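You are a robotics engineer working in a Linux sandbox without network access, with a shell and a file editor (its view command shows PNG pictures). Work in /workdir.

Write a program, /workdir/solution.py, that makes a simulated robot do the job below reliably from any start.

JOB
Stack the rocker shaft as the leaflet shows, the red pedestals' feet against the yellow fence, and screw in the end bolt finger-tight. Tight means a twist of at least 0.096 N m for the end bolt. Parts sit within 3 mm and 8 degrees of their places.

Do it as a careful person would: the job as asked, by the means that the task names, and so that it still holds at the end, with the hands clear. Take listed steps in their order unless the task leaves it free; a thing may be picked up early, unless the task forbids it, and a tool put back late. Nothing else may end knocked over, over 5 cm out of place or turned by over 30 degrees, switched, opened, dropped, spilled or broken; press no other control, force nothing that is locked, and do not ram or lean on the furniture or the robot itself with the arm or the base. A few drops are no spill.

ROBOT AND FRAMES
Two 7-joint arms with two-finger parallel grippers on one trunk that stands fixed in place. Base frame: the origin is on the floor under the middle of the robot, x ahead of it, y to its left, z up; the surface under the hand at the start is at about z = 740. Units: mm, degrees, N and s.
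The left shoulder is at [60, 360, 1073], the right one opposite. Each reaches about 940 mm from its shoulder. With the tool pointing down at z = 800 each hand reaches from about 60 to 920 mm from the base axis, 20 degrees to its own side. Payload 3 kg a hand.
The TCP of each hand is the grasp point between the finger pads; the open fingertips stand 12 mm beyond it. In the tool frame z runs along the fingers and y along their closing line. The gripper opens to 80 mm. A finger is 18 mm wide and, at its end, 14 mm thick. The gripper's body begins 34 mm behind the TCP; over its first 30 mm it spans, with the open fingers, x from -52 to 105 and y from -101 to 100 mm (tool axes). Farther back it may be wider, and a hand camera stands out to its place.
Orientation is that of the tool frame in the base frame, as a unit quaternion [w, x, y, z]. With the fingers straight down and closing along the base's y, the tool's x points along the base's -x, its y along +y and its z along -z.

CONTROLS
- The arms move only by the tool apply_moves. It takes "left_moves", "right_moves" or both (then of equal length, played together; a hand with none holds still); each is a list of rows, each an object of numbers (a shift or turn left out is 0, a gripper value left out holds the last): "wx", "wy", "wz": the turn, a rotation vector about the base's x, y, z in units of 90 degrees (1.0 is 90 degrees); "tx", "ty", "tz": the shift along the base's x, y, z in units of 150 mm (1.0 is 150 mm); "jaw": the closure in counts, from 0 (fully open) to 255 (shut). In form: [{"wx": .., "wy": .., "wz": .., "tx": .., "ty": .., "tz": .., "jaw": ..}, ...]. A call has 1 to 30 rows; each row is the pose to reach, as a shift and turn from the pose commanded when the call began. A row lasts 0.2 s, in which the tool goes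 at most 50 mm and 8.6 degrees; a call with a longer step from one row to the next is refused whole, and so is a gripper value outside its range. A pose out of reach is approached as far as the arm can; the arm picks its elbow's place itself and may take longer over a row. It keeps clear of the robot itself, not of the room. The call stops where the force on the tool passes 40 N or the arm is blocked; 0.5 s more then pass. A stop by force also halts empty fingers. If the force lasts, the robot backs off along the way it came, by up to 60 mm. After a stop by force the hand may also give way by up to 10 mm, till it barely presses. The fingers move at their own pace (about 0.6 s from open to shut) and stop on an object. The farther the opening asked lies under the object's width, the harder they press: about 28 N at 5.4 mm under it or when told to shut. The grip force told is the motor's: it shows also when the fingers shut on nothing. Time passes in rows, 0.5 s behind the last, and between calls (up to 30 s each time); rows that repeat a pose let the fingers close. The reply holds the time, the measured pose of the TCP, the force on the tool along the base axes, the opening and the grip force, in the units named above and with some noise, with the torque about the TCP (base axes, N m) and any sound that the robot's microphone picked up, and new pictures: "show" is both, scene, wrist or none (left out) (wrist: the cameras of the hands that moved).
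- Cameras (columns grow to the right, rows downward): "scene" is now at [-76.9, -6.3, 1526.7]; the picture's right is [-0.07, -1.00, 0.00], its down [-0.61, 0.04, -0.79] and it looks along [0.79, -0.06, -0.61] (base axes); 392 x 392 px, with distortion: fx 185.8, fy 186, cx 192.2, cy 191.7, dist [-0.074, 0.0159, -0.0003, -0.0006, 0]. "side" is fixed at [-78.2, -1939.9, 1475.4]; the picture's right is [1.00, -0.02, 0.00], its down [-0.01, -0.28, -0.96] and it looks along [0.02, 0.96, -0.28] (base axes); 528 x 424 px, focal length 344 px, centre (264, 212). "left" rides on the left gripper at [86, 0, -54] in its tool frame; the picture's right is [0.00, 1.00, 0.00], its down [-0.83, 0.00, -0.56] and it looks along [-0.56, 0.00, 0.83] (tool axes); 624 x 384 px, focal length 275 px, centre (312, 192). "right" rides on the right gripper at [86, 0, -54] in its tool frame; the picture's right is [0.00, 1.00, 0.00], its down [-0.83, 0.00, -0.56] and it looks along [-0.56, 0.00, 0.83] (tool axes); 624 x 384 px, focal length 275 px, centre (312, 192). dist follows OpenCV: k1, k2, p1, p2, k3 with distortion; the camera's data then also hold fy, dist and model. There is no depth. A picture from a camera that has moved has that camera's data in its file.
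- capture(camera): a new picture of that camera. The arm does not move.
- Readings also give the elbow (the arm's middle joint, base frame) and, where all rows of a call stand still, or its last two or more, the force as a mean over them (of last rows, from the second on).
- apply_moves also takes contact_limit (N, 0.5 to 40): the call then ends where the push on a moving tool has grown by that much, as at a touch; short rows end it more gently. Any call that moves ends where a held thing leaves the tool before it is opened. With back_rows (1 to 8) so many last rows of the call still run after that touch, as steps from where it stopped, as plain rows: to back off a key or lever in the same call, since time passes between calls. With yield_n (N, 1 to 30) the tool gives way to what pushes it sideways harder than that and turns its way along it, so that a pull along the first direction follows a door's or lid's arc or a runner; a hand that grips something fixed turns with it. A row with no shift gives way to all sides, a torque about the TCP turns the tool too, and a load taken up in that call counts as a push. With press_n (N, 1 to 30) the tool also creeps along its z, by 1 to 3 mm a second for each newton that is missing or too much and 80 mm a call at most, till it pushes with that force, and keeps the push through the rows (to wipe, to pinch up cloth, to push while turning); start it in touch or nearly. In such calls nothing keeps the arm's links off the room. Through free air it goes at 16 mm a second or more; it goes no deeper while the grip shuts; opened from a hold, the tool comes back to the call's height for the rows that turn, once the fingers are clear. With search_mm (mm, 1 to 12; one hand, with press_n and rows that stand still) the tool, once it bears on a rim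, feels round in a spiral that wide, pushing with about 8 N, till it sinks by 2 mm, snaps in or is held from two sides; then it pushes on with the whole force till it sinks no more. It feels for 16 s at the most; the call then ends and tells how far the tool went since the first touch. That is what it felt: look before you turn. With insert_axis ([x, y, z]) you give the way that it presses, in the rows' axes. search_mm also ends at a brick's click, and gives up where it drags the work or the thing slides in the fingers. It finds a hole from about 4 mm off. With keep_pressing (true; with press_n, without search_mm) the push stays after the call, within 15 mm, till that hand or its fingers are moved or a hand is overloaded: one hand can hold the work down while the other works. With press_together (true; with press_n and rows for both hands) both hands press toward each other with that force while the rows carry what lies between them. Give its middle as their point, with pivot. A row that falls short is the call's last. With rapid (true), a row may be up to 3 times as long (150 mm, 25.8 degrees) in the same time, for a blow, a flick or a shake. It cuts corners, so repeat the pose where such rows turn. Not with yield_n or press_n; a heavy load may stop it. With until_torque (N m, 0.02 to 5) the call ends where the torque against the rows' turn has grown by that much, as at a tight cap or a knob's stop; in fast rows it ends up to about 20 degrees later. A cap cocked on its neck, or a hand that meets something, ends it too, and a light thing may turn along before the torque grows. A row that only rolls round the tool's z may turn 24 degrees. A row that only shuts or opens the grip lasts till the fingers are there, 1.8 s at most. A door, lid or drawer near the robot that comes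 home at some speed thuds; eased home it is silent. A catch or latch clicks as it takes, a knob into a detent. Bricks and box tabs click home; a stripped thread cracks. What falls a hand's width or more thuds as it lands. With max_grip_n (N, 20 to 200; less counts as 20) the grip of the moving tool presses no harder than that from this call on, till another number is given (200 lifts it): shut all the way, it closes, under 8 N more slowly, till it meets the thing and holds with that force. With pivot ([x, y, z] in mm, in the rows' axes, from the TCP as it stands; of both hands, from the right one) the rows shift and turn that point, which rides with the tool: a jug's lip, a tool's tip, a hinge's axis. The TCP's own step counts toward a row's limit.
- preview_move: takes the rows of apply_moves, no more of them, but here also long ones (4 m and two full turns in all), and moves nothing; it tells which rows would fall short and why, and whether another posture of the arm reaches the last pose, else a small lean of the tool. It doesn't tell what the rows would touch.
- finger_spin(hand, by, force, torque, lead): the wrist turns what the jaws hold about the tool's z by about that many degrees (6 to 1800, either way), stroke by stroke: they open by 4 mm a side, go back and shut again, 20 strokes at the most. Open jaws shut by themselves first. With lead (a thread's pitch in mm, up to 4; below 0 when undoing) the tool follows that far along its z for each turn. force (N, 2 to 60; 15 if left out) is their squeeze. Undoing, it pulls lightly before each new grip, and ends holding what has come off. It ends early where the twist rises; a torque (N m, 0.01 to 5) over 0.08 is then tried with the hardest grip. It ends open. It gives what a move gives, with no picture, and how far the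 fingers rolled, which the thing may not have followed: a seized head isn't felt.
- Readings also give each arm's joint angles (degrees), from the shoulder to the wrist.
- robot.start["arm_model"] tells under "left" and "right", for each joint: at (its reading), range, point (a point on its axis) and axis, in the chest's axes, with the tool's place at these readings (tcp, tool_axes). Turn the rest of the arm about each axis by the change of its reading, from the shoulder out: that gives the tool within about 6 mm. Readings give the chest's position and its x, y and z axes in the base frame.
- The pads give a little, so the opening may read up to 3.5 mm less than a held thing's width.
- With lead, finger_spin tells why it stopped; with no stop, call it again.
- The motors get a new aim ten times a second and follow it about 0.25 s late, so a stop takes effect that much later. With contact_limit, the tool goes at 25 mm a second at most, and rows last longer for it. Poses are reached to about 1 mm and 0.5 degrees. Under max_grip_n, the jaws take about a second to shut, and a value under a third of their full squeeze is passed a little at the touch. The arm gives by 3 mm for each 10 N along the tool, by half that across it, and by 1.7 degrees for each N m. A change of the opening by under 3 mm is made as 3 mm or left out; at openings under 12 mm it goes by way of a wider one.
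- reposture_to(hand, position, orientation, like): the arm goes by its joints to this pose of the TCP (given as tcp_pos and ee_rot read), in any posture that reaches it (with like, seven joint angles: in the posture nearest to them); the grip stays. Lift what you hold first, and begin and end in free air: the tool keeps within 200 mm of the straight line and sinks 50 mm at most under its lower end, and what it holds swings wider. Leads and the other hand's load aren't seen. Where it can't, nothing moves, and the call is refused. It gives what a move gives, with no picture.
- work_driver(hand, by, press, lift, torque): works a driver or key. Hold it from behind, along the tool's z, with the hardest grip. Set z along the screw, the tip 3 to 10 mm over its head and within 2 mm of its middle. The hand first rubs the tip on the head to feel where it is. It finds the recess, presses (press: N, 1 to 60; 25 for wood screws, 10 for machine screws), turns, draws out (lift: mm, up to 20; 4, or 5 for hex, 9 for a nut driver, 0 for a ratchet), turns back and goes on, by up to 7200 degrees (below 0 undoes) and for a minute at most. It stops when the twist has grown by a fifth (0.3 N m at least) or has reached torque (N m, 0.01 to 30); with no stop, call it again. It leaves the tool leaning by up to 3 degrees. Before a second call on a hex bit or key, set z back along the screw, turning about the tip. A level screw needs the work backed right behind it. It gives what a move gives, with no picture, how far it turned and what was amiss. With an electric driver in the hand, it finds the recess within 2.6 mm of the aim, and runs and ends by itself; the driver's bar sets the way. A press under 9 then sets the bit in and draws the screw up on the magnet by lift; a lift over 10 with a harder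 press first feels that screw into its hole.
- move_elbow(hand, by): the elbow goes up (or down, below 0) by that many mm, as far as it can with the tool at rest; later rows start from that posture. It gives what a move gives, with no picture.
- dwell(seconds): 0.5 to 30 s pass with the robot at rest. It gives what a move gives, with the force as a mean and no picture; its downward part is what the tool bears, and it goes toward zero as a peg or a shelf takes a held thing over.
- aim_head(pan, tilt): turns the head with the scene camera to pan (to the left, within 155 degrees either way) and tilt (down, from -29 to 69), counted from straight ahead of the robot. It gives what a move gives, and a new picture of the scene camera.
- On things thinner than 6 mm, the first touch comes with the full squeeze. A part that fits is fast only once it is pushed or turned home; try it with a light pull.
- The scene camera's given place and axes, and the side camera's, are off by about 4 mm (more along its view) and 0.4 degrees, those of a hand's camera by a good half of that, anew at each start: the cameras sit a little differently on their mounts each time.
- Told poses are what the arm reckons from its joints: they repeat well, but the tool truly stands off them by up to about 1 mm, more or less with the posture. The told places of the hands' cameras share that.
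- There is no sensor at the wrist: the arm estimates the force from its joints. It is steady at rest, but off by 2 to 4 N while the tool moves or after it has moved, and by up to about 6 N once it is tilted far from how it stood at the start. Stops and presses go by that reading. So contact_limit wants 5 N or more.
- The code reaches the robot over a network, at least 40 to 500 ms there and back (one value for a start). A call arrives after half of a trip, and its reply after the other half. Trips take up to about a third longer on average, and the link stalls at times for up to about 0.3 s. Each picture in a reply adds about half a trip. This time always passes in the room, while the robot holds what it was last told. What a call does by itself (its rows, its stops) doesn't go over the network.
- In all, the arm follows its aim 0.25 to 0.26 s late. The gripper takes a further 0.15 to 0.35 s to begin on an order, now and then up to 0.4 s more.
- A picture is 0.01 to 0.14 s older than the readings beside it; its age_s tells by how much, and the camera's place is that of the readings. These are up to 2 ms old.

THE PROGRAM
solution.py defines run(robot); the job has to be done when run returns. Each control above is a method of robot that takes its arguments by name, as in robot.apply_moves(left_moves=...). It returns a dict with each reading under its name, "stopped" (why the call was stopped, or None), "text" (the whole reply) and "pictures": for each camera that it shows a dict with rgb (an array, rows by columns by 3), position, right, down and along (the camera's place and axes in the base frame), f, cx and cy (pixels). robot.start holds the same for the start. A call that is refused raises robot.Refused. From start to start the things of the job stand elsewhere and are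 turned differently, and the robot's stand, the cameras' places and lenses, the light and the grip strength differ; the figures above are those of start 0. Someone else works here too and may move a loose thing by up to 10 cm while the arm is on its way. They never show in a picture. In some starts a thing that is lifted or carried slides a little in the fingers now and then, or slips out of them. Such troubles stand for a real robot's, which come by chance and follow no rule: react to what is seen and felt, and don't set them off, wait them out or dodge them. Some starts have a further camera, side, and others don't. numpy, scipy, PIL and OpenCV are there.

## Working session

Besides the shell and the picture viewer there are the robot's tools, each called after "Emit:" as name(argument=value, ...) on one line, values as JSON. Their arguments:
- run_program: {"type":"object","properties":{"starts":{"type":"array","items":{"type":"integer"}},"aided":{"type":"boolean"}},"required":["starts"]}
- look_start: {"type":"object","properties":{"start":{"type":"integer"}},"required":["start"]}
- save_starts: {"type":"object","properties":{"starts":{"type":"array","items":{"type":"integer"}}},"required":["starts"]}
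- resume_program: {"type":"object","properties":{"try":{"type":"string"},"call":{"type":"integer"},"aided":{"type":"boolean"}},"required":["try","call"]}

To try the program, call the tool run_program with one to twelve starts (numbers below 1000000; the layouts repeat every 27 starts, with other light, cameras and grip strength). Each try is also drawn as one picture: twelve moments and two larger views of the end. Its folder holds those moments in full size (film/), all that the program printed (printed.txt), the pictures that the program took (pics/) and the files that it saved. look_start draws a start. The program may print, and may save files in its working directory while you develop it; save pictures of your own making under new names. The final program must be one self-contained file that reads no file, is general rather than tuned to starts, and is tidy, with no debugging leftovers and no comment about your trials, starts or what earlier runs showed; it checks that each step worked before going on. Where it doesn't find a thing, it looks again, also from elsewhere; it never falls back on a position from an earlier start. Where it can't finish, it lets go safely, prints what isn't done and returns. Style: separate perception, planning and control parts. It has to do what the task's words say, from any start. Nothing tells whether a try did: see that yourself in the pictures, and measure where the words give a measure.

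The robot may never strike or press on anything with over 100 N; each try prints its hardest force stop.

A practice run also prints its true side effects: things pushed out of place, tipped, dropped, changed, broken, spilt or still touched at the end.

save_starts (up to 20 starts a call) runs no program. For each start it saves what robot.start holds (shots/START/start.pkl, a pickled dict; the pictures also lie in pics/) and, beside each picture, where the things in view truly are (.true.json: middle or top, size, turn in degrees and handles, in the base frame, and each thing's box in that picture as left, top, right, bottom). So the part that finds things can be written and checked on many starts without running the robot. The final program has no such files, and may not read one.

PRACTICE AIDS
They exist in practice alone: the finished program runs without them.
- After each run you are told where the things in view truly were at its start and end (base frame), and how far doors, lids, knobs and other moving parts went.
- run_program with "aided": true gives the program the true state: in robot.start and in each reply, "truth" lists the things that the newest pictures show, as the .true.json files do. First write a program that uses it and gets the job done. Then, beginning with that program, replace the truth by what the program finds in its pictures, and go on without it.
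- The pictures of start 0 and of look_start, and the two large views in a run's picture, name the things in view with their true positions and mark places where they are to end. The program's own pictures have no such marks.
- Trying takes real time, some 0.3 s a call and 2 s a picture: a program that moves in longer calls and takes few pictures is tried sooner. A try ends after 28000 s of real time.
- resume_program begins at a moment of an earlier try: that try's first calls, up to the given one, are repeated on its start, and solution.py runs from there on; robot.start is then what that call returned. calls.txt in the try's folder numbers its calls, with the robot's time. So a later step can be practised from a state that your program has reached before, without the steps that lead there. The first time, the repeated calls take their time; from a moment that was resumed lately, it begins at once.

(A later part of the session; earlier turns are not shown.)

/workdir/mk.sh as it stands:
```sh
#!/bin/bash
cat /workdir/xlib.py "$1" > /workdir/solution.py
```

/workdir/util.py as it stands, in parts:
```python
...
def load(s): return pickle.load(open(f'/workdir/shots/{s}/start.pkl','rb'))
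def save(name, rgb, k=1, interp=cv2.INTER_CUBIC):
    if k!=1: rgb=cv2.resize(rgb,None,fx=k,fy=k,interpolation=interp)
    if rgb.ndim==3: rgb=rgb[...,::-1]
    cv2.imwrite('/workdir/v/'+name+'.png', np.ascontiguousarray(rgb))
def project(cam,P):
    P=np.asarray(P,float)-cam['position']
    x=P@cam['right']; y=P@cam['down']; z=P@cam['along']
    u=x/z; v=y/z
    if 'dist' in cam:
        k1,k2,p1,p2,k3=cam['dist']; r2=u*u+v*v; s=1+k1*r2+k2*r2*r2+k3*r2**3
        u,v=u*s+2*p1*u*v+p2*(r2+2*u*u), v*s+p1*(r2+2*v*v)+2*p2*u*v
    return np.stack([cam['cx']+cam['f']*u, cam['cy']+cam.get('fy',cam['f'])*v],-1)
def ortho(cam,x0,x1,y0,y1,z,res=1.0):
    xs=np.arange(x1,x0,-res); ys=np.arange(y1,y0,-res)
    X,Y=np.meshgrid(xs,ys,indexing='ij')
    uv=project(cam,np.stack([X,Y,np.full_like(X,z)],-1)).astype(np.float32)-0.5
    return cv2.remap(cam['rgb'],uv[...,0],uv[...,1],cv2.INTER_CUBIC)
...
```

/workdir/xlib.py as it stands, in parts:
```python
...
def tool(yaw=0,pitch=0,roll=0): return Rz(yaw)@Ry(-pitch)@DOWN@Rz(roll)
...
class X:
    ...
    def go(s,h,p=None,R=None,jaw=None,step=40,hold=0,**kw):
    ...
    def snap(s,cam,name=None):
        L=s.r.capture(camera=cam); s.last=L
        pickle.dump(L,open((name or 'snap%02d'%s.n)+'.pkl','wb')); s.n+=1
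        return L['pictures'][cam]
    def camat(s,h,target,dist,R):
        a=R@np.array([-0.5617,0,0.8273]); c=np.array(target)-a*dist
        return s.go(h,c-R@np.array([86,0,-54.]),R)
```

View /workdir/v/a.png

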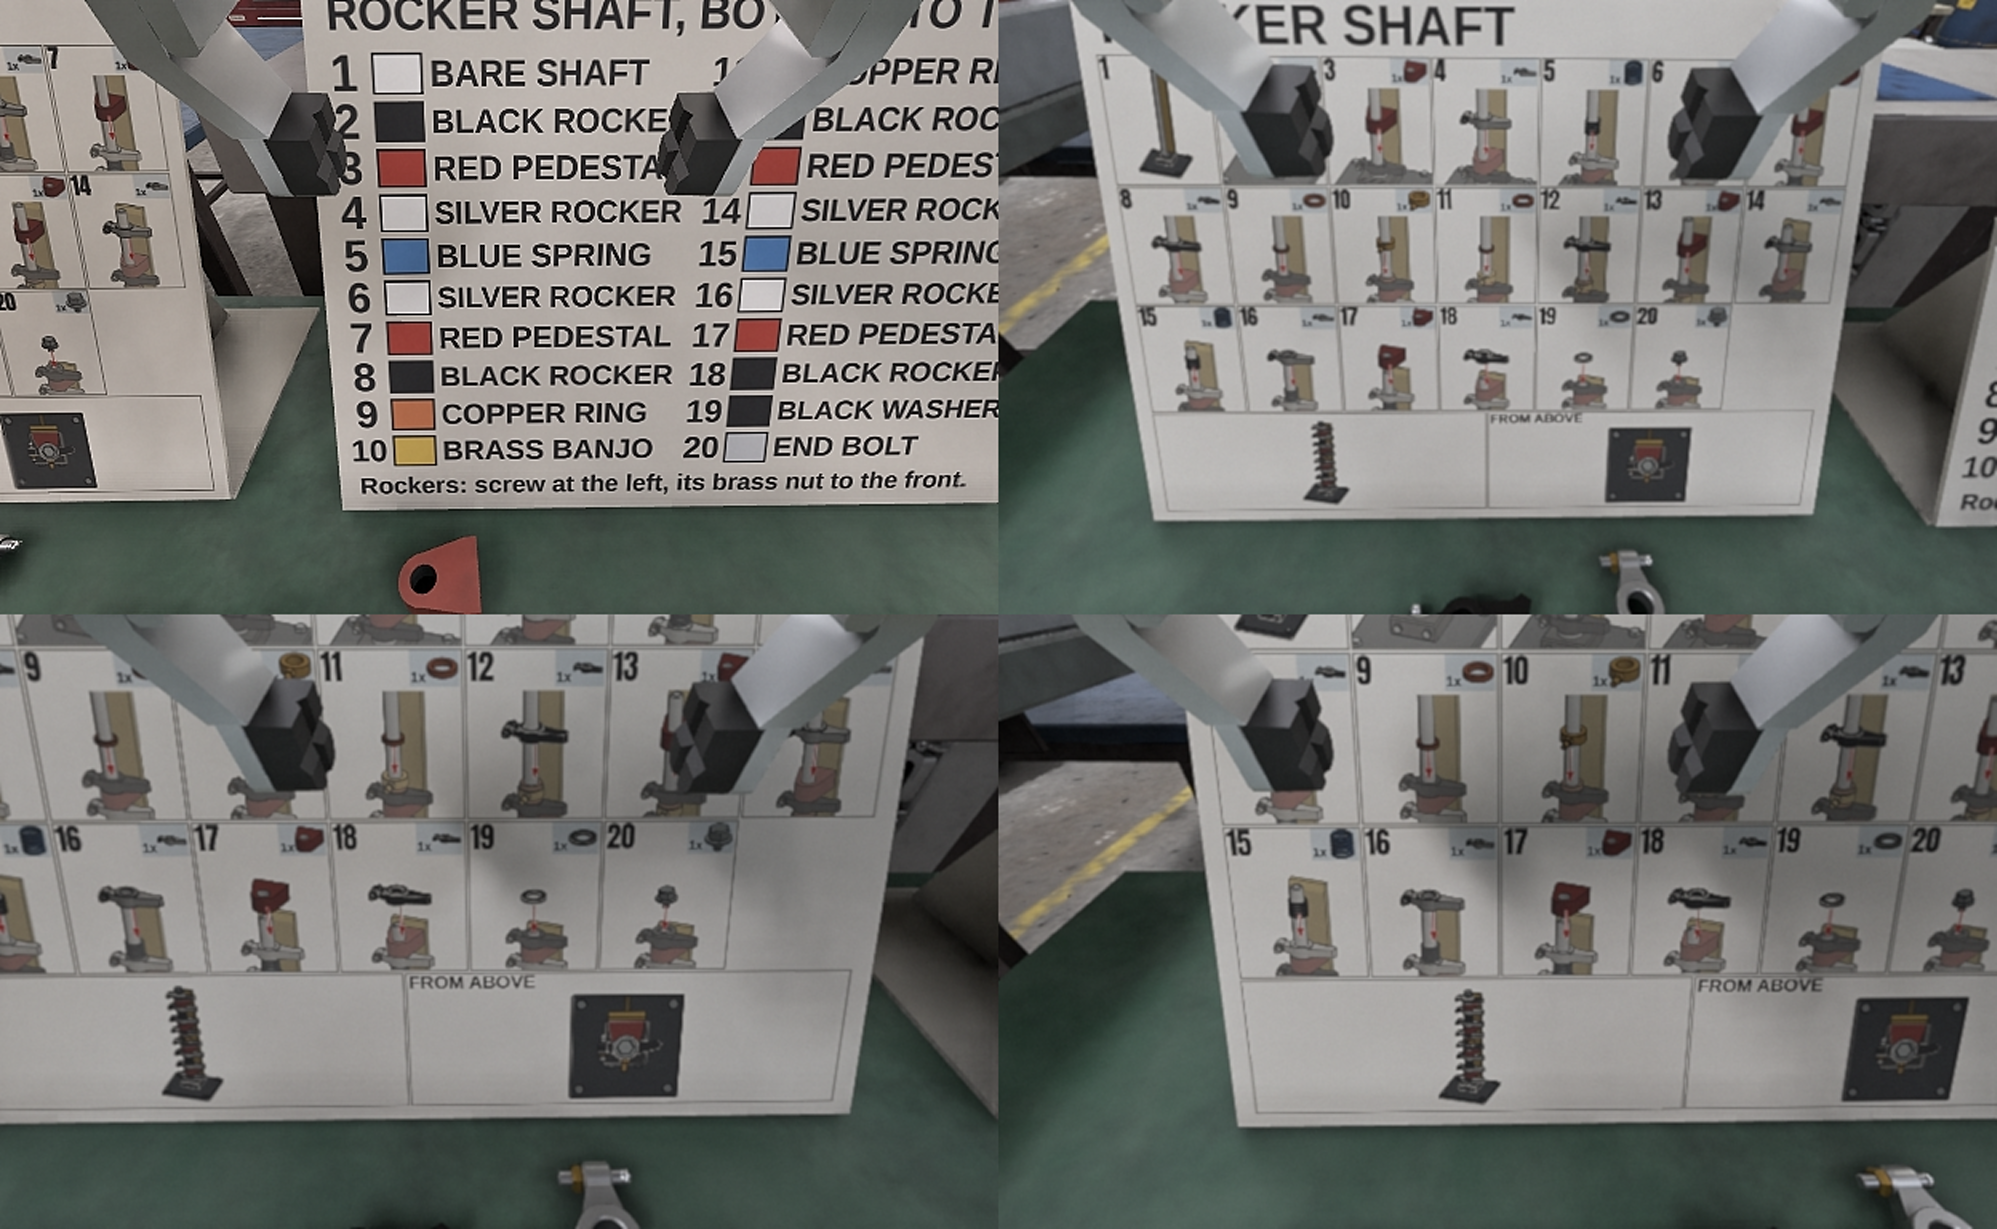

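View /workdir/v/b.png

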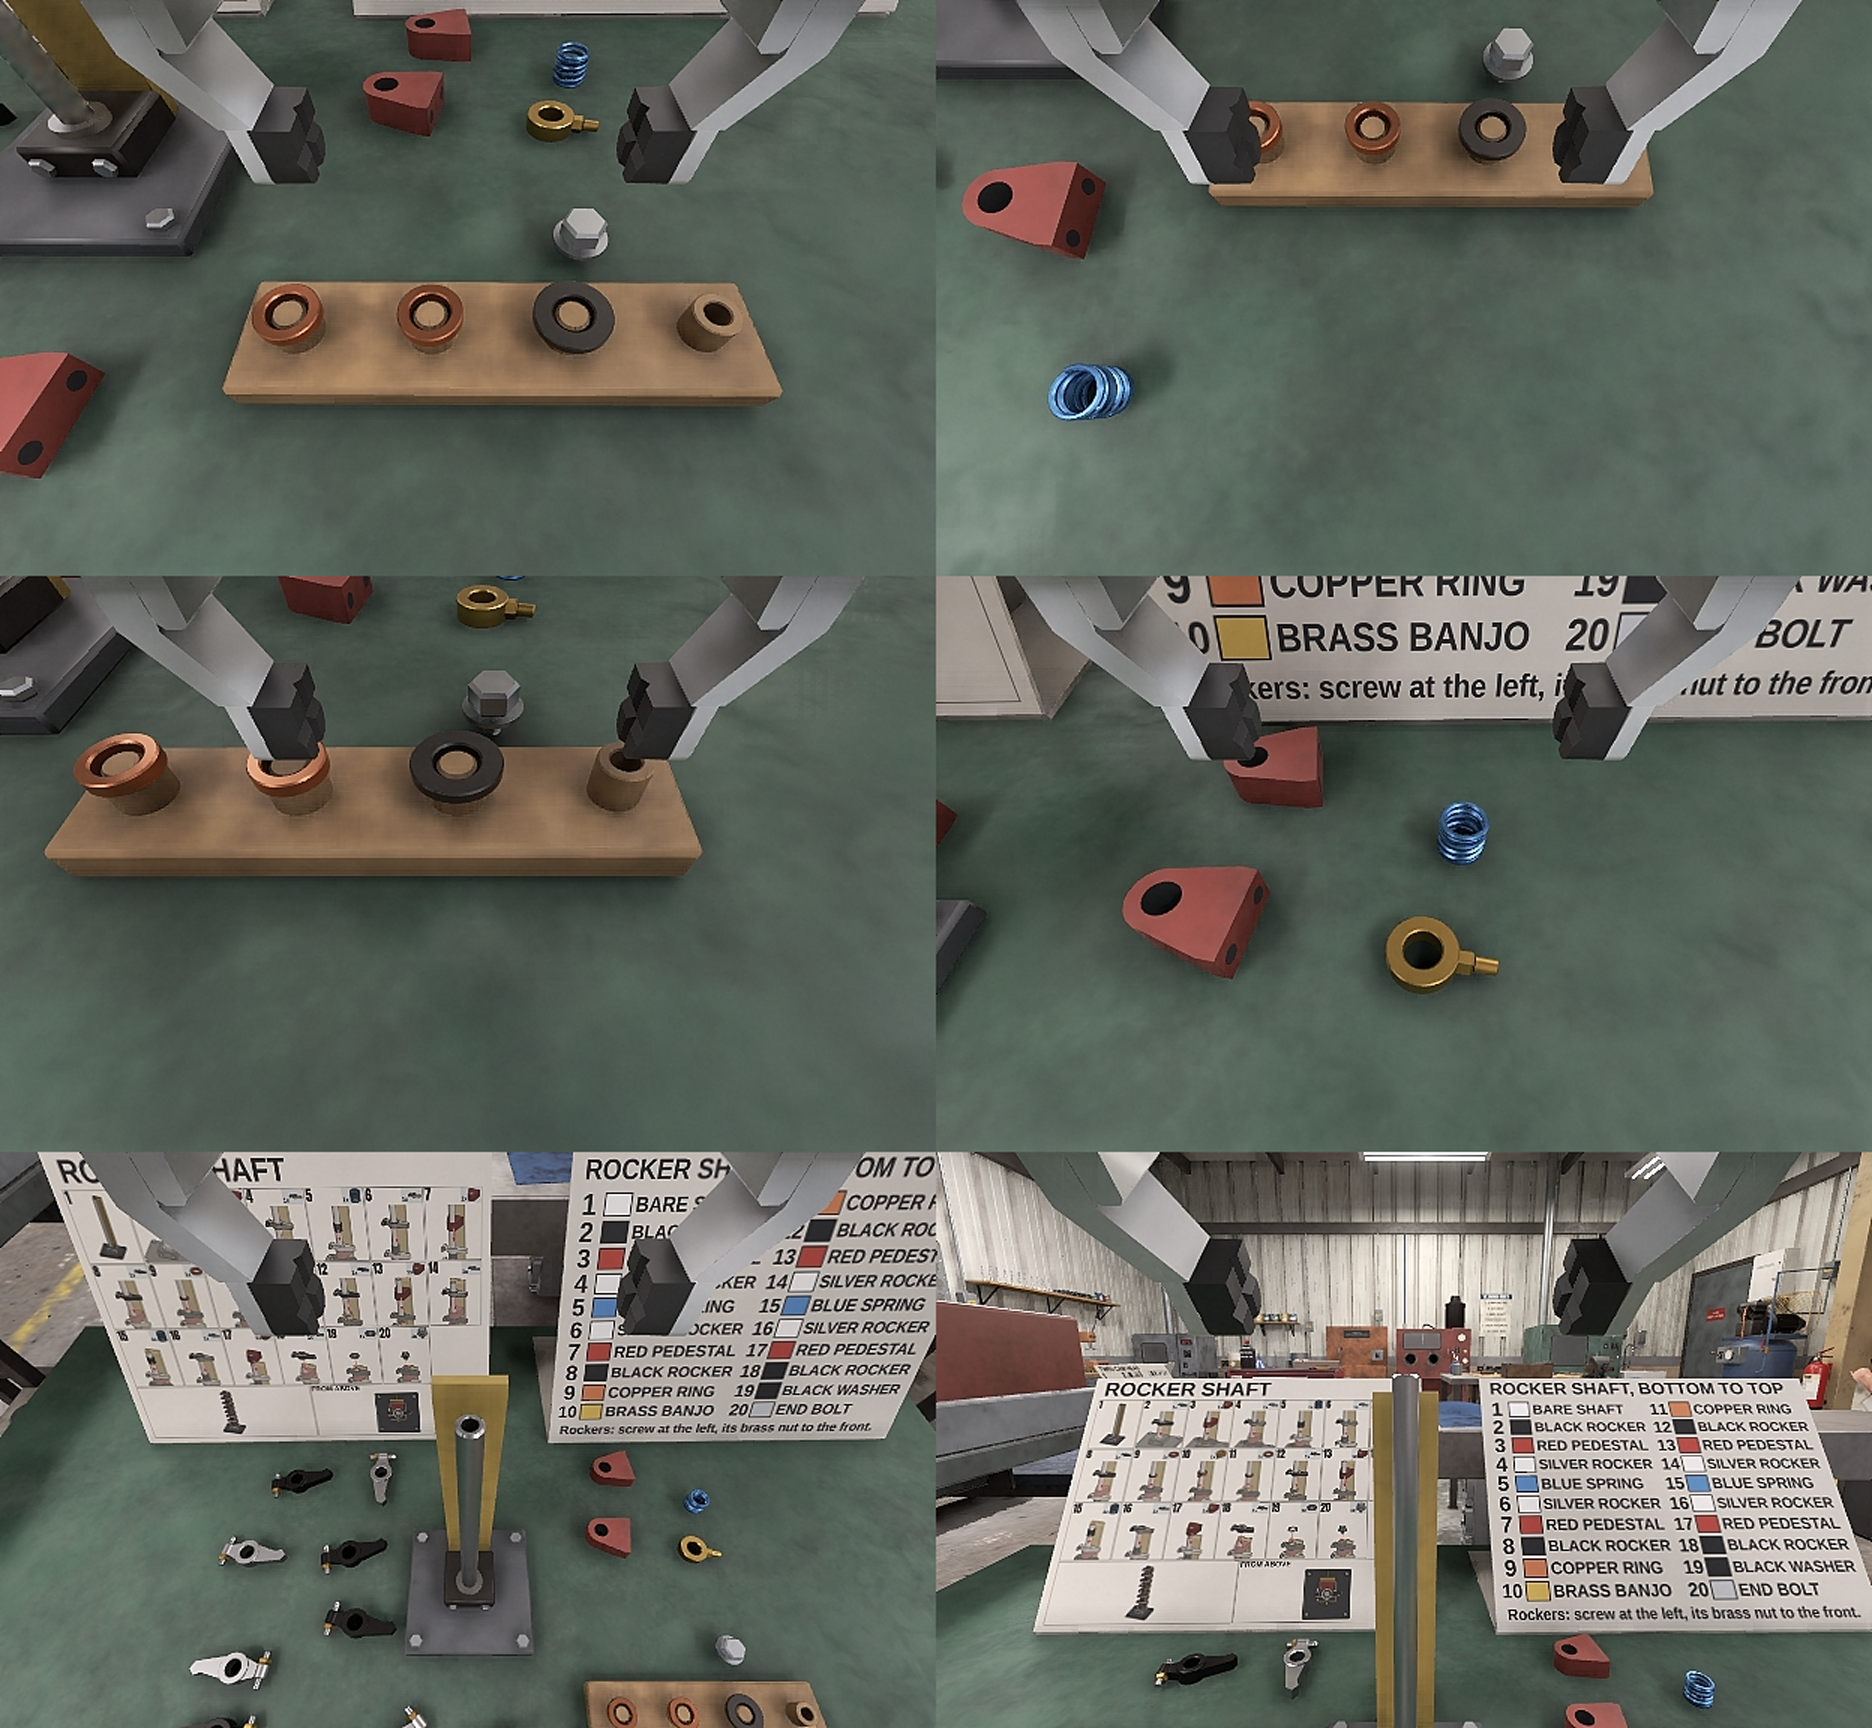

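View /workdir/runs/003_start0/film.png

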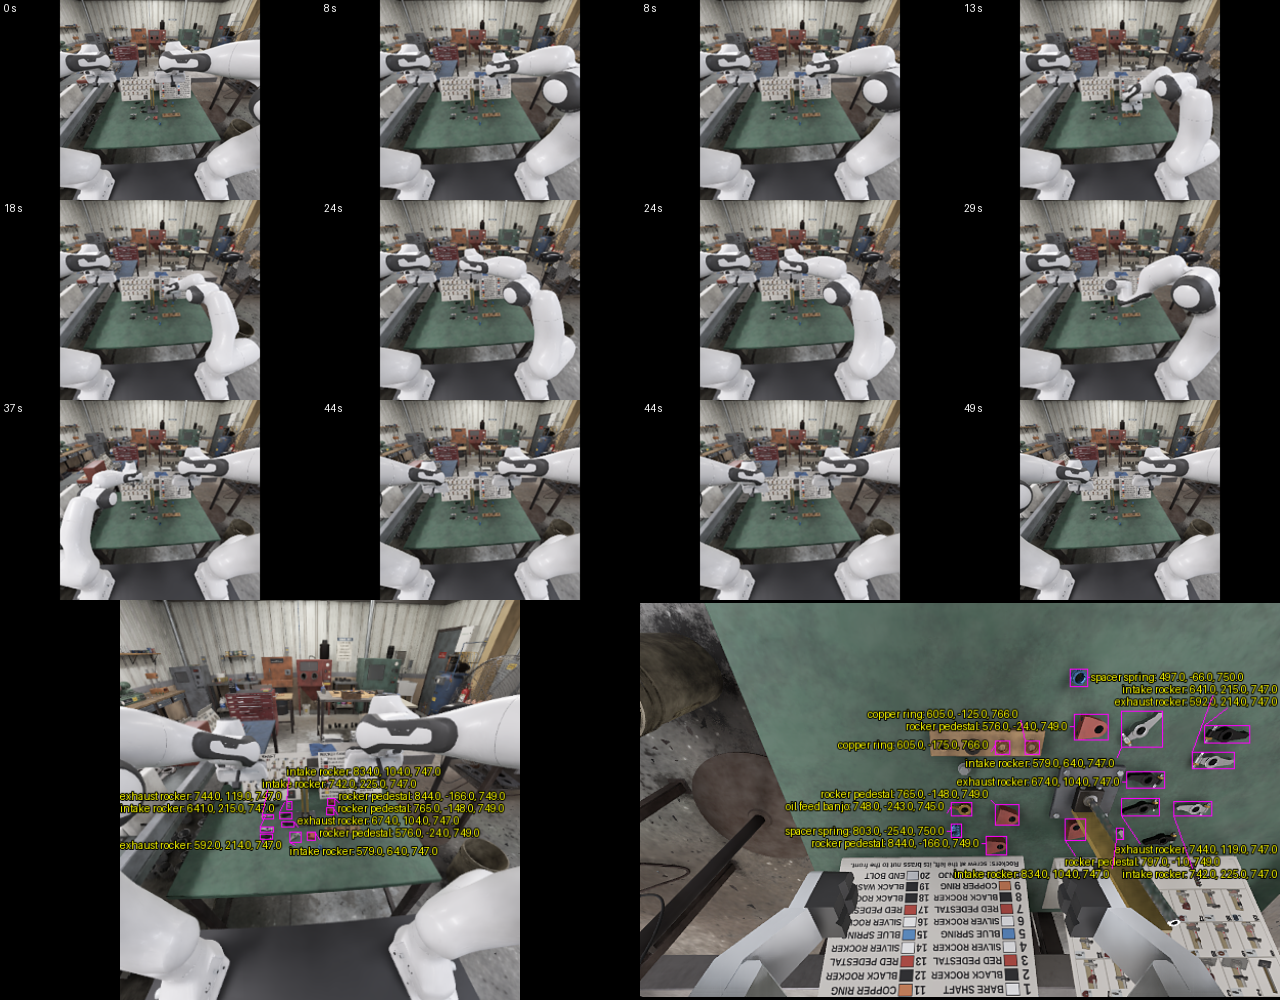

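```bash
cd /workdir; cat >> util.py <<'E'
def cam_of(path):
    d=pickle.load(open(path,'rb')); return list(d['pictures'].values())[0]
def ray(cam,uv):
    uv=np.asarray(uv,float)
    d=(uv[...,0:1]-cam['cx'])/cam['f']*cam['right']+(uv[...,1:2]-cam['cy'])/cam['f']*cam['down']+cam['along']
    return d/np.linalg.norm(d,axis=-1,keepdims=True)
def onplane(cam,uv,z):
    d=ray(cam,uv); return cam['position']+d*((z-cam['position'][2])/d[...,2:3])
def tri(obs):
    A=np.zeros((3,3)); b=np.zeros(3)
    for cam,uv in obs:
        d=ray(cam,uv); M=np.eye(3)-np.outer(d,d); A+=M; b+=M@cam['position']
    p=np.linalg.solve(A,b)
    return p.round(2),[np.round(project(c,p)-uv,1) for c,uv in obs]
def gridcrop(cam,u0,u1,v0,v1,k=6,step=10):
    im=cv2.resize(cam['rgb'][v0:v1,u0:u1],None,fx=k,fy=k,interpolation=cv2.INTER_CUBIC).copy()
    for u in range(-(-u0//step)*step,u1,step):
        cv2.line(im,((u-u0)*k,0),((u-u0)*k,8),(255,255,0)); cv2.putText(im,str(u),((u-u0)*k-10,20),0,0.35,(255,255,0))
    for v in range(-(-v0//step)*step,v1,step):
        cv2.line(im,(0,(v-v0)*k),(8,(v-v0)*k),(255,255,0)); cv2.putText(im,str(v),(10,(v-v0)*k+4),0,0.35,(255,255,0))
    return im
def pic(run,name):
    j=json.load(open(f'/workdir/runs/{run}/pics/{name}.json'))
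    c={k:(np.array(v) if isinstance(v,list) else v) for k,v in j.items()}
    c['rgb']=cv2.imread(f'/workdir/runs/{run}/pics/{name}.png')[...,::-1].copy()
    return c
def tile(ims,n):
    h=max(i.shape[0] for i in ims); w=max(i.shape[1] for i in ims)
    ims=[np.pad(i if i.ndim==3 else np.dstack([i]*3),((0,h-i.shape[0]),(0,w-i.shape[1]),(0,0))) for i in ims]
    while len(ims)%n: ims.append(ims[0]*0)
    return np.vstack([np.hstack(ims[i:i+n]) for i in range(0,len(ims),n)])
E
python3 -c "
from util import *
R='runs/003_start0/'
top=cam_of(R+'top.pkl'); top2=cam_of(R+'top2.pkl')
f=lambda u,v:(624-u/1.5,384-v/1.5)
g=lambda u,v:f(u,v-1152); h=lambda u,v:f(u-936,v-1152)
print('shaft top',tri([(top,g(469,1425)),(top2,h(1405,1375))]))
print('fence TL',tri([(top,g(432,1382)),(top2,h(1373,1392))]))
print('fence TR',tri([(top,g(509,1382)),(top2,h(1438,1392))]))
print('list TL',tri([(top,g(573,1152)),(top2,h(1481,1378))]))
for n,p in dict(listBL=(546,1441),listBR=(885,1438),leafBL=(149,1441),leafBR=(490,1443)).items(): print(n,onplane(top,g(*p),740))
s=load(0)['pictures']
print('leaf TL',tri([(s['left'],(1008/3,1143/3)),(top2,h(1096,1379))]))
for p in [(405,1653),(533,1654),(415,1530),(525,1530)]: print('plate',onplane(top,g(*p),750))
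rk=cam_of(R+'rack.pkl')
print('collar',tri([(top,g(469,1582)),(rk,f(78,118))]))
print('block FL',tri([(top,g(443,1601)),(rk,f(15,148))]))
print('block FR',tri([(top,g(495,1601)),(rk,f(128,148))]))
print('plate FR',tri([(top,g(533,1651)),(rk,f(188,243))]))
print('plate bolt FR',tri([(top,g(522,1640)),(rk,f(160,215))]))
r3=cam_of(R+'rack3.pkl')
print('tube',tri([(rk,f(718,313)),(top,g(804,1713))]))
print('washer',tri([(rk,f(573,312)),(r3,f(456,763-576))]))
print('bolt',tri([(rk,f(585,221)),(r3,f(494,682-576)),(top,g(735,1647))]))
print('rack FL',tri([(rk,f(222,395)),(r3,f(46,857-576))]))
print('rack FR',tri([(rk,f(782,395)),(r3,f(702,857-576))]))
print('rack BR',tri([(rk,f(733,282)),(r3,f(660,747-576))]))
rock=cam_of(R+'rock.pkl'); bj=cam_of(R+'banjo.pkl')
save('a',tile([ortho(rock,565,665,170,260,754,0.15),ortho(bj,720,820,-275,-125,758,0.15)],2))
"
```

```text
shaft top (array([ 7.1053e+02, -2.1000e-01,  1.0198e+03]), [array([0.1, 0. ]), array([-0.1,  0. ])])
fence TL (array([ 745.47,   18.45, 1008.59]), [array([ 0.2, -0. ]), array([-0.2, -0. ])])
fence TR (array([ 745.48,  -19.97, 1008.64]), [array([0.5, 0. ]), array([-0.4,  0. ])])
list TL (array([1022.21,  -93.92, 1004.33]), [array([-1.2,  0.1]), array([ 0.8, -0.1])])
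listBL [891.3606843  -95.97092837 740.        ]
listBR [ 896.45436126 -518.20868002  740.        ]
leafBL [890.67434825 396.15842756 740.        ]
leafBR [888.28312786 -26.50964044 740.        ]
leaf TL (array([1038.3 ,  397.64, 1002.08]), [array([-0. ,  0.1]), array([ 0. , -0.1])])
plate [654.84025845  56.77256225 750.        ]
plate [654.23668214 -57.99794055 750.        ]
plate [771.02672537  56.39114314 750.        ]
plate [771.20773329 -59.70596671 750.        ]
collar (array([ 7.1311e+02, -7.0000e-01,  7.6607e+02]), [array([-0.1,  0.1]), array([ 0.2, -0.1])])
block FL (array([696.83,  23.64, 761.36]), [array([ 0., -0.]), array([-0.1,  0.1])])
block FR (array([698.6 , -25.83, 759.03]), [array([-0.6,  0.8]), array([ 1.6, -1.3])])
plate FR (array([658.1 , -59.82, 738.93]), [array([-0. ,  0.1]), array([ 0.1, -0.1])])
plate bolt FR (array([666.1 , -49.32, 748.59]), [array([-0.1,  0.2]), array([ 0.4, -0.3])])
tube (array([ 610.43, -276.39,  757.74]), [array([ 1.7, -0.4]), array([-0.8, -0. ])])
washer (array([ 610.1 , -225.52,  758.46]), [array([ 0.6, -0.5]), array([-0.6,  0.6])])
bolt (array([ 659.58, -238.83,  753.22]), [array([0.1, 0.5]), array([-0.4, -0.2]), array([ 0.1, -0.2])])
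rack FL (array([ 585.11, -103.2 ,  743.92]), [array([-0.4,  0.5]), array([ 0.7, -0.5])])
rack FR (array([ 586.2 , -298.93,  742.89]), [array([ 0.1, -0. ]), array([-0.1,  0.1])])
rack BR (array([ 633.78, -298.12,  744.1 ]), [array([-0.,  0.]), array([ 0., -0.])])
```

View /workdir/v/a.png

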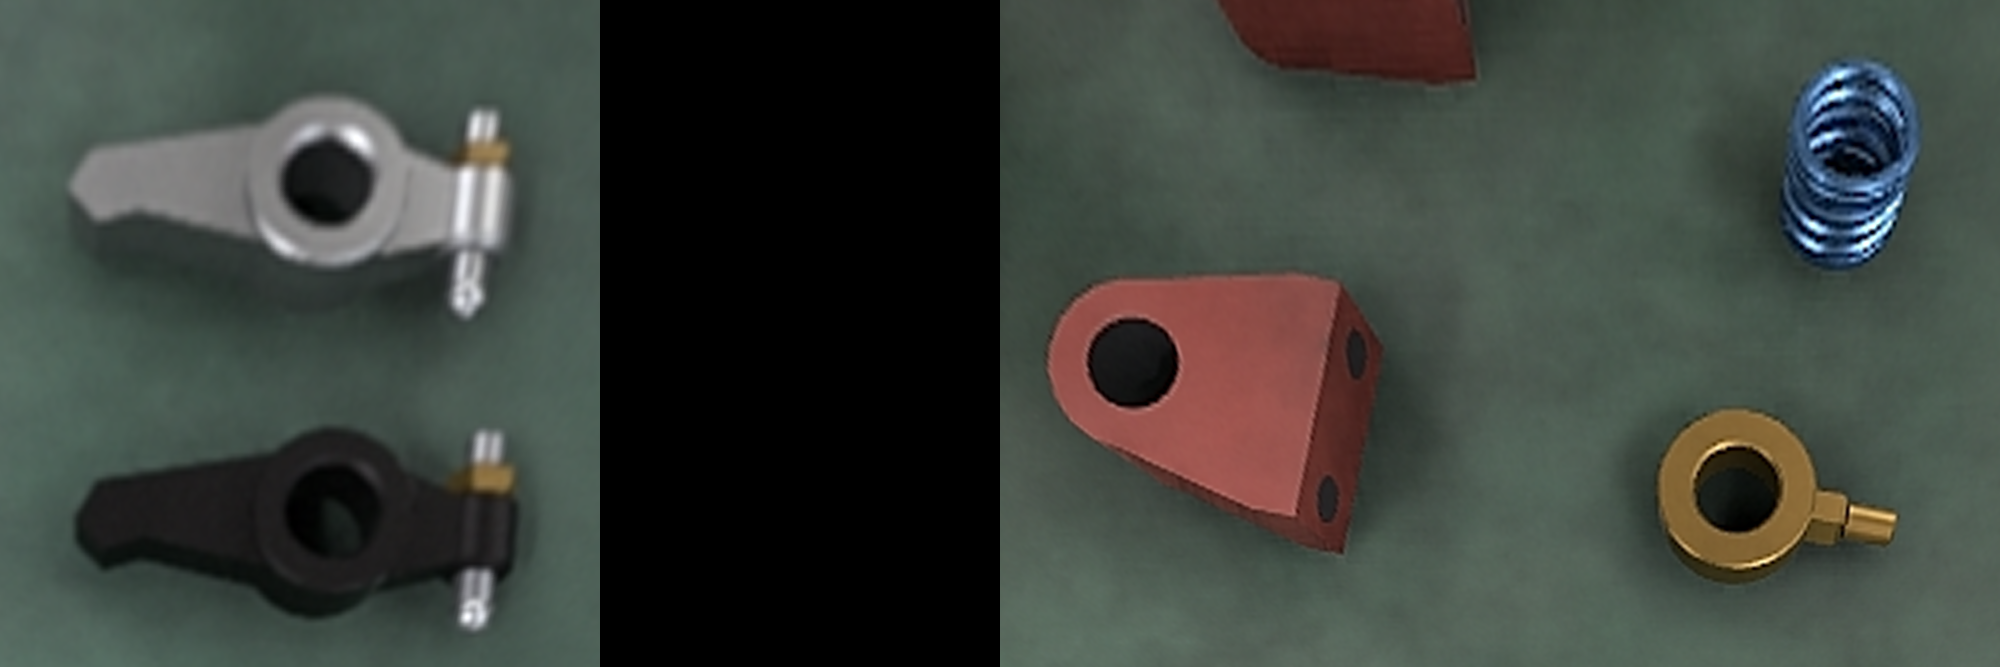

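```bash
cd /workdir; cat > e2.py <<'E'
def run(robot):
    x=X(robot)
    # calibration views, both hands
    for h,sg in (('right',-1),('left',1)):
        x.go(h,[520,sg*250,1100],tool()); 
        k=0
        for yaw,pitch,dist in [(0,0,300),(0,-30,300),(0,-30,200),(50,0,220),(-50,0,220),(-90,-20,220),(90,-20,220),(0,15,220)]:
            x.camat(h,[570,sg*220,745],dist,tool(yaw,pitch)); x.snap(h,'cal_%s_%d'%(h,k)); k+=1
        x.go(h,[520,sg*250,1100],tool())
    x.go('left',[520,130,1080],tool())
    x.go('right',[480,-250,1100],tool())
    R=tool(90,56)
    x.camat('right',[520,130,1180],330,R); x.snap('right','g0')
    x.go('left',R=tool(90)); x.snap('right','g1')
    x.go('left',R=tool(0));x.go('left',R=tool(-90)); x.snap('right','g2')
    x.go('left',jaw=20,hold=4); x.snap('right','g3'); x.snap('left','j20')
    x.go('left',jaw=0,hold=4); x.snap('left','j0')
    x.go('left',R=tool(-45),jaw=80,hold=4)
    x.go('left',[520,20,1100]);
    x.camat('right',[520,20,1085],170,R); x.snap('right','g4')
    x.go('left',R=tool(0)); x.snap('right','g5')
E
./mk.sh e2.py
```

```text
(no output)
```

Emit:
run_program(starts=[0], aided=true)

```text
start 0: the program ran to its end; ended at 87 s after 56 calls; force stops 0; side effects: none; picture: runs/004_start0/film.png
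truly, at the start (base frame, mm): exhaust rocker middle [592.0, 214.0, 747.0], turned 85.0 degrees; rocker pedestal middle [576.0, -24.0, 749.0], turned 175.0 degrees; intake rocker middle [579.0, 64.0, 747.0], turned 135.0 degrees; spacer spring middle [803.0, -254.0, 750.0], turned 45.0 degrees; intake rocker middle [641.0, 215.0, 747.0], turned 85.0 degrees; rocker pedestal middle [765.0, -148.0, 749.0], turned 169.0 degrees; exhaust rocker middle [674.0, 104.0, 747.0], turned -102.0 degrees; copper ring middle [605.0, -125.0, 766.0], turned -86.0 degrees; oil feed banjo middle [748.0, -243.0, 745.0], turned -11.0 degrees; copper ring middle [605.0, -175.0, 766.0], turned -95.0 degrees; exhaust rocker middle [744.0, 119.0, 747.0], turned -77.0 degrees; rocker pedestal middle [797.0, -1.0, 749.0], turned -74.0 degrees; intake rocker middle [742.0, 225.0, 747.0], turned -99.0 degrees; spacer spring middle [497.0, -66.0, 750.0], turned -146.0 degrees; intake rocker middle [834.0, 104.0, 747.0], turned -178.0 degrees; rocker pedestal middle [844.0, -166.0, 749.0], turned -173.0 degrees
truly, at the end (base frame, mm): exhaust rocker middle [592.0, 214.0, 747.0], turned 85.0 degrees; rocker pedestal middle [576.0, -24.0, 749.0], turned 175.0 degrees; intake rocker middle [579.0, 64.0, 747.0], turned 135.0 degrees; spacer spring middle [803.0, -254.0, 750.0], turned 45.0 degrees; intake rocker middle [641.0, 215.0, 747.0], turned 85.0 degrees; rocker pedestal middle [765.0, -148.0, 749.0], turned 169.0 degrees; exhaust rocker middle [674.0, 104.0, 747.0], turned -102.0 degrees; copper ring middle [605.0, -125.0, 766.0], turned -86.0 degrees; oil feed banjo middle [748.0, -243.0, 745.0], turned -11.0 degrees; copper ring middle [605.0, -175.0, 766.0], turned -95.0 degrees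; exhaust rocker middle [744.0, 119.0, 747.0], turned -77.0 degrees; rocker pedestal middle [797.0, -1.0, 749.0], turned -74.0 degrees; intake rocker middle [742.0, 225.0, 747.0], turned -99.0 degrees; spacer spring middle [497.0, -66.0, 750.0], turned -146.0 degrees; intake rocker middle [834.0, 104.0, 747.0], turned -178.0 degrees; rocker pedestal middle [844.0, -166.0, 749.0], turned -173.0 degrees
 [-1.3, -2.2, 0.9] T [0.05, -0.18, -0.07] w 80.0 0.0 q [61.1, -21.9, -40.7, 126.8, 46.6, 57.0, -92.3] None ["right joints allow a turn about the tool's z of: [210.0, -180.0]"]
go [ 520.  130. 1080.] t 65.5 left [519.6, 129.9, 1080.2] [0.0, 0.708, -0.706, -0.001] F [-2.0, 0.0, 1.6] T [-0.08, -0.16, 0.04] w 80.0 0.1 q [19.9, -6.0, 6.5, 124.2, 0.7, 61.9, 116.1] None ["left joints allow a turn about the tool's z of: [320.0, 0.0]"]
go [ 520.  130. 1080.] t 69.1 left [519.6, 130.1, 1080.2] [-0.002, 0.001, 1.0, 0.0] F [-2.1, -0.5, 0.8] T [0.03, -0.28, 0.11] w 80.0 0.1 q [23.2, -6.0, 3.3, 124.1, 0.5, 62.0, 26.1] None ["left joints allow a turn about the tool's z of: [230.0, -90.0]"]
go [ 520.  130. 1080.] t 72.2 left [519.7, 130.2, 1080.1] [-0.001, 0.708, 0.706, 0.0] F [0.0, -0.1, 1.0] T [-0.04, -0.05, 0.09] w 80.0 0.1 q [26.4, -6.0, 0.2, 124.1, 0.0, 62.0, -63.6] None ["left joints allow a turn about the tool's z of: [140.0, -180.0]"]
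go [ 520.  130. 1080.] t 75.0 left [519.7, 130.2, 1080.1] [-0.001, 0.707, 0.707, 0.0] F [0.0, 0.0, 1.0] T [-0.03, -0.04, 0.08] w 19.8 0.0 q [26.4, -6.0, 0.2, 124.1, 0.0, 62.0, -63.4] None ["left joints allow a turn about the tool's z of: [140.0, -180.0]"]
go [ 520.  130. 1080.] t 77.9 left [519.7, 130.2, 1080.1] [-0.001, 0.707, 0.707, 0.0] F [0.0, -0.1, 1.0] T [-0.03, -0.04, 0.09] w 0.0 22.2 q [26.4, -6.0, 0.2, 124.1, 0.0, 62.0, -63.4] None ["left joints allow a turn about the tool's z of: [140.0, -180.0]"]
go [ 520.  130. 1080.] t 81.1 left [519.7, 130.3, 1080.1] [-0.001, 0.383, 0.924, -0.001] F [-1.0, -0.6, 0.6] T [-0.03, -0.19, 0.03] w 80.0 0.1 q [24.0, -6.0, 2.4, 124.2, 0.3, 61.9, -18.7] None ["left joints allow a turn about the tool's z of: [190.0, -130.0]"]
go [ 520.   20. 1100.] t 82.4 left [519.8, 20.4, 1100.3] [-0.002, 0.383, 0.924, 0.001] F [-1.1, 0.2, 0.8] T [-0.1, -0.15, 0.14] w 80.0 0.1 q [28.6, 3.1, 8.1, 110.3, -0.5, 66.9, -8.1] None ["left joints allow a turn about the tool's z of: [200.0, -120.0]"]
go [ 520.   -57.1 1125.6] t 84.5 right [520.3, -58.4, 1126.5] [-0.333, 0.624, -0.624, -0.333] F [-1.0, -0.5, 1.3] T [-0.1, -0.03, -0.06] w 80.0 0.0 q [66.5, -12.1, -42.5, 131.3, 61.0, 49.9, -105.5] None ["right joints allow a turn about the tool's z of: [220.0, -180.0]"]
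go [ 520.   20. 1100.] t 86.9 left [511.4, 17.4, 1102.1] [0.026, 0.042, 0.999, -0.011] F [-29.9, 4.7, 7.3] T [-0.6, -2.09, -2.52] w 80.0 0.1 q [29.5, 0.3, 7.9, 114.3, -0.8, 62.3, 33.0] None ["left joints allow a turn about the tool's z of: [240.0, -80.0]"]
```

```bash
cd /workdir; python3 -c "
from util import *
import glob
R=sorted(glob.glob('runs/*'))[-1]+'/'
print(R)
save('a',tile([cam_of(R+n+'.pkl')['rgb'][::-1,::-1] for n in 'g0 g1 g2 g3 g4 g5'.split()],2),1.5)
"
```

```text
runs/004_start0/
```

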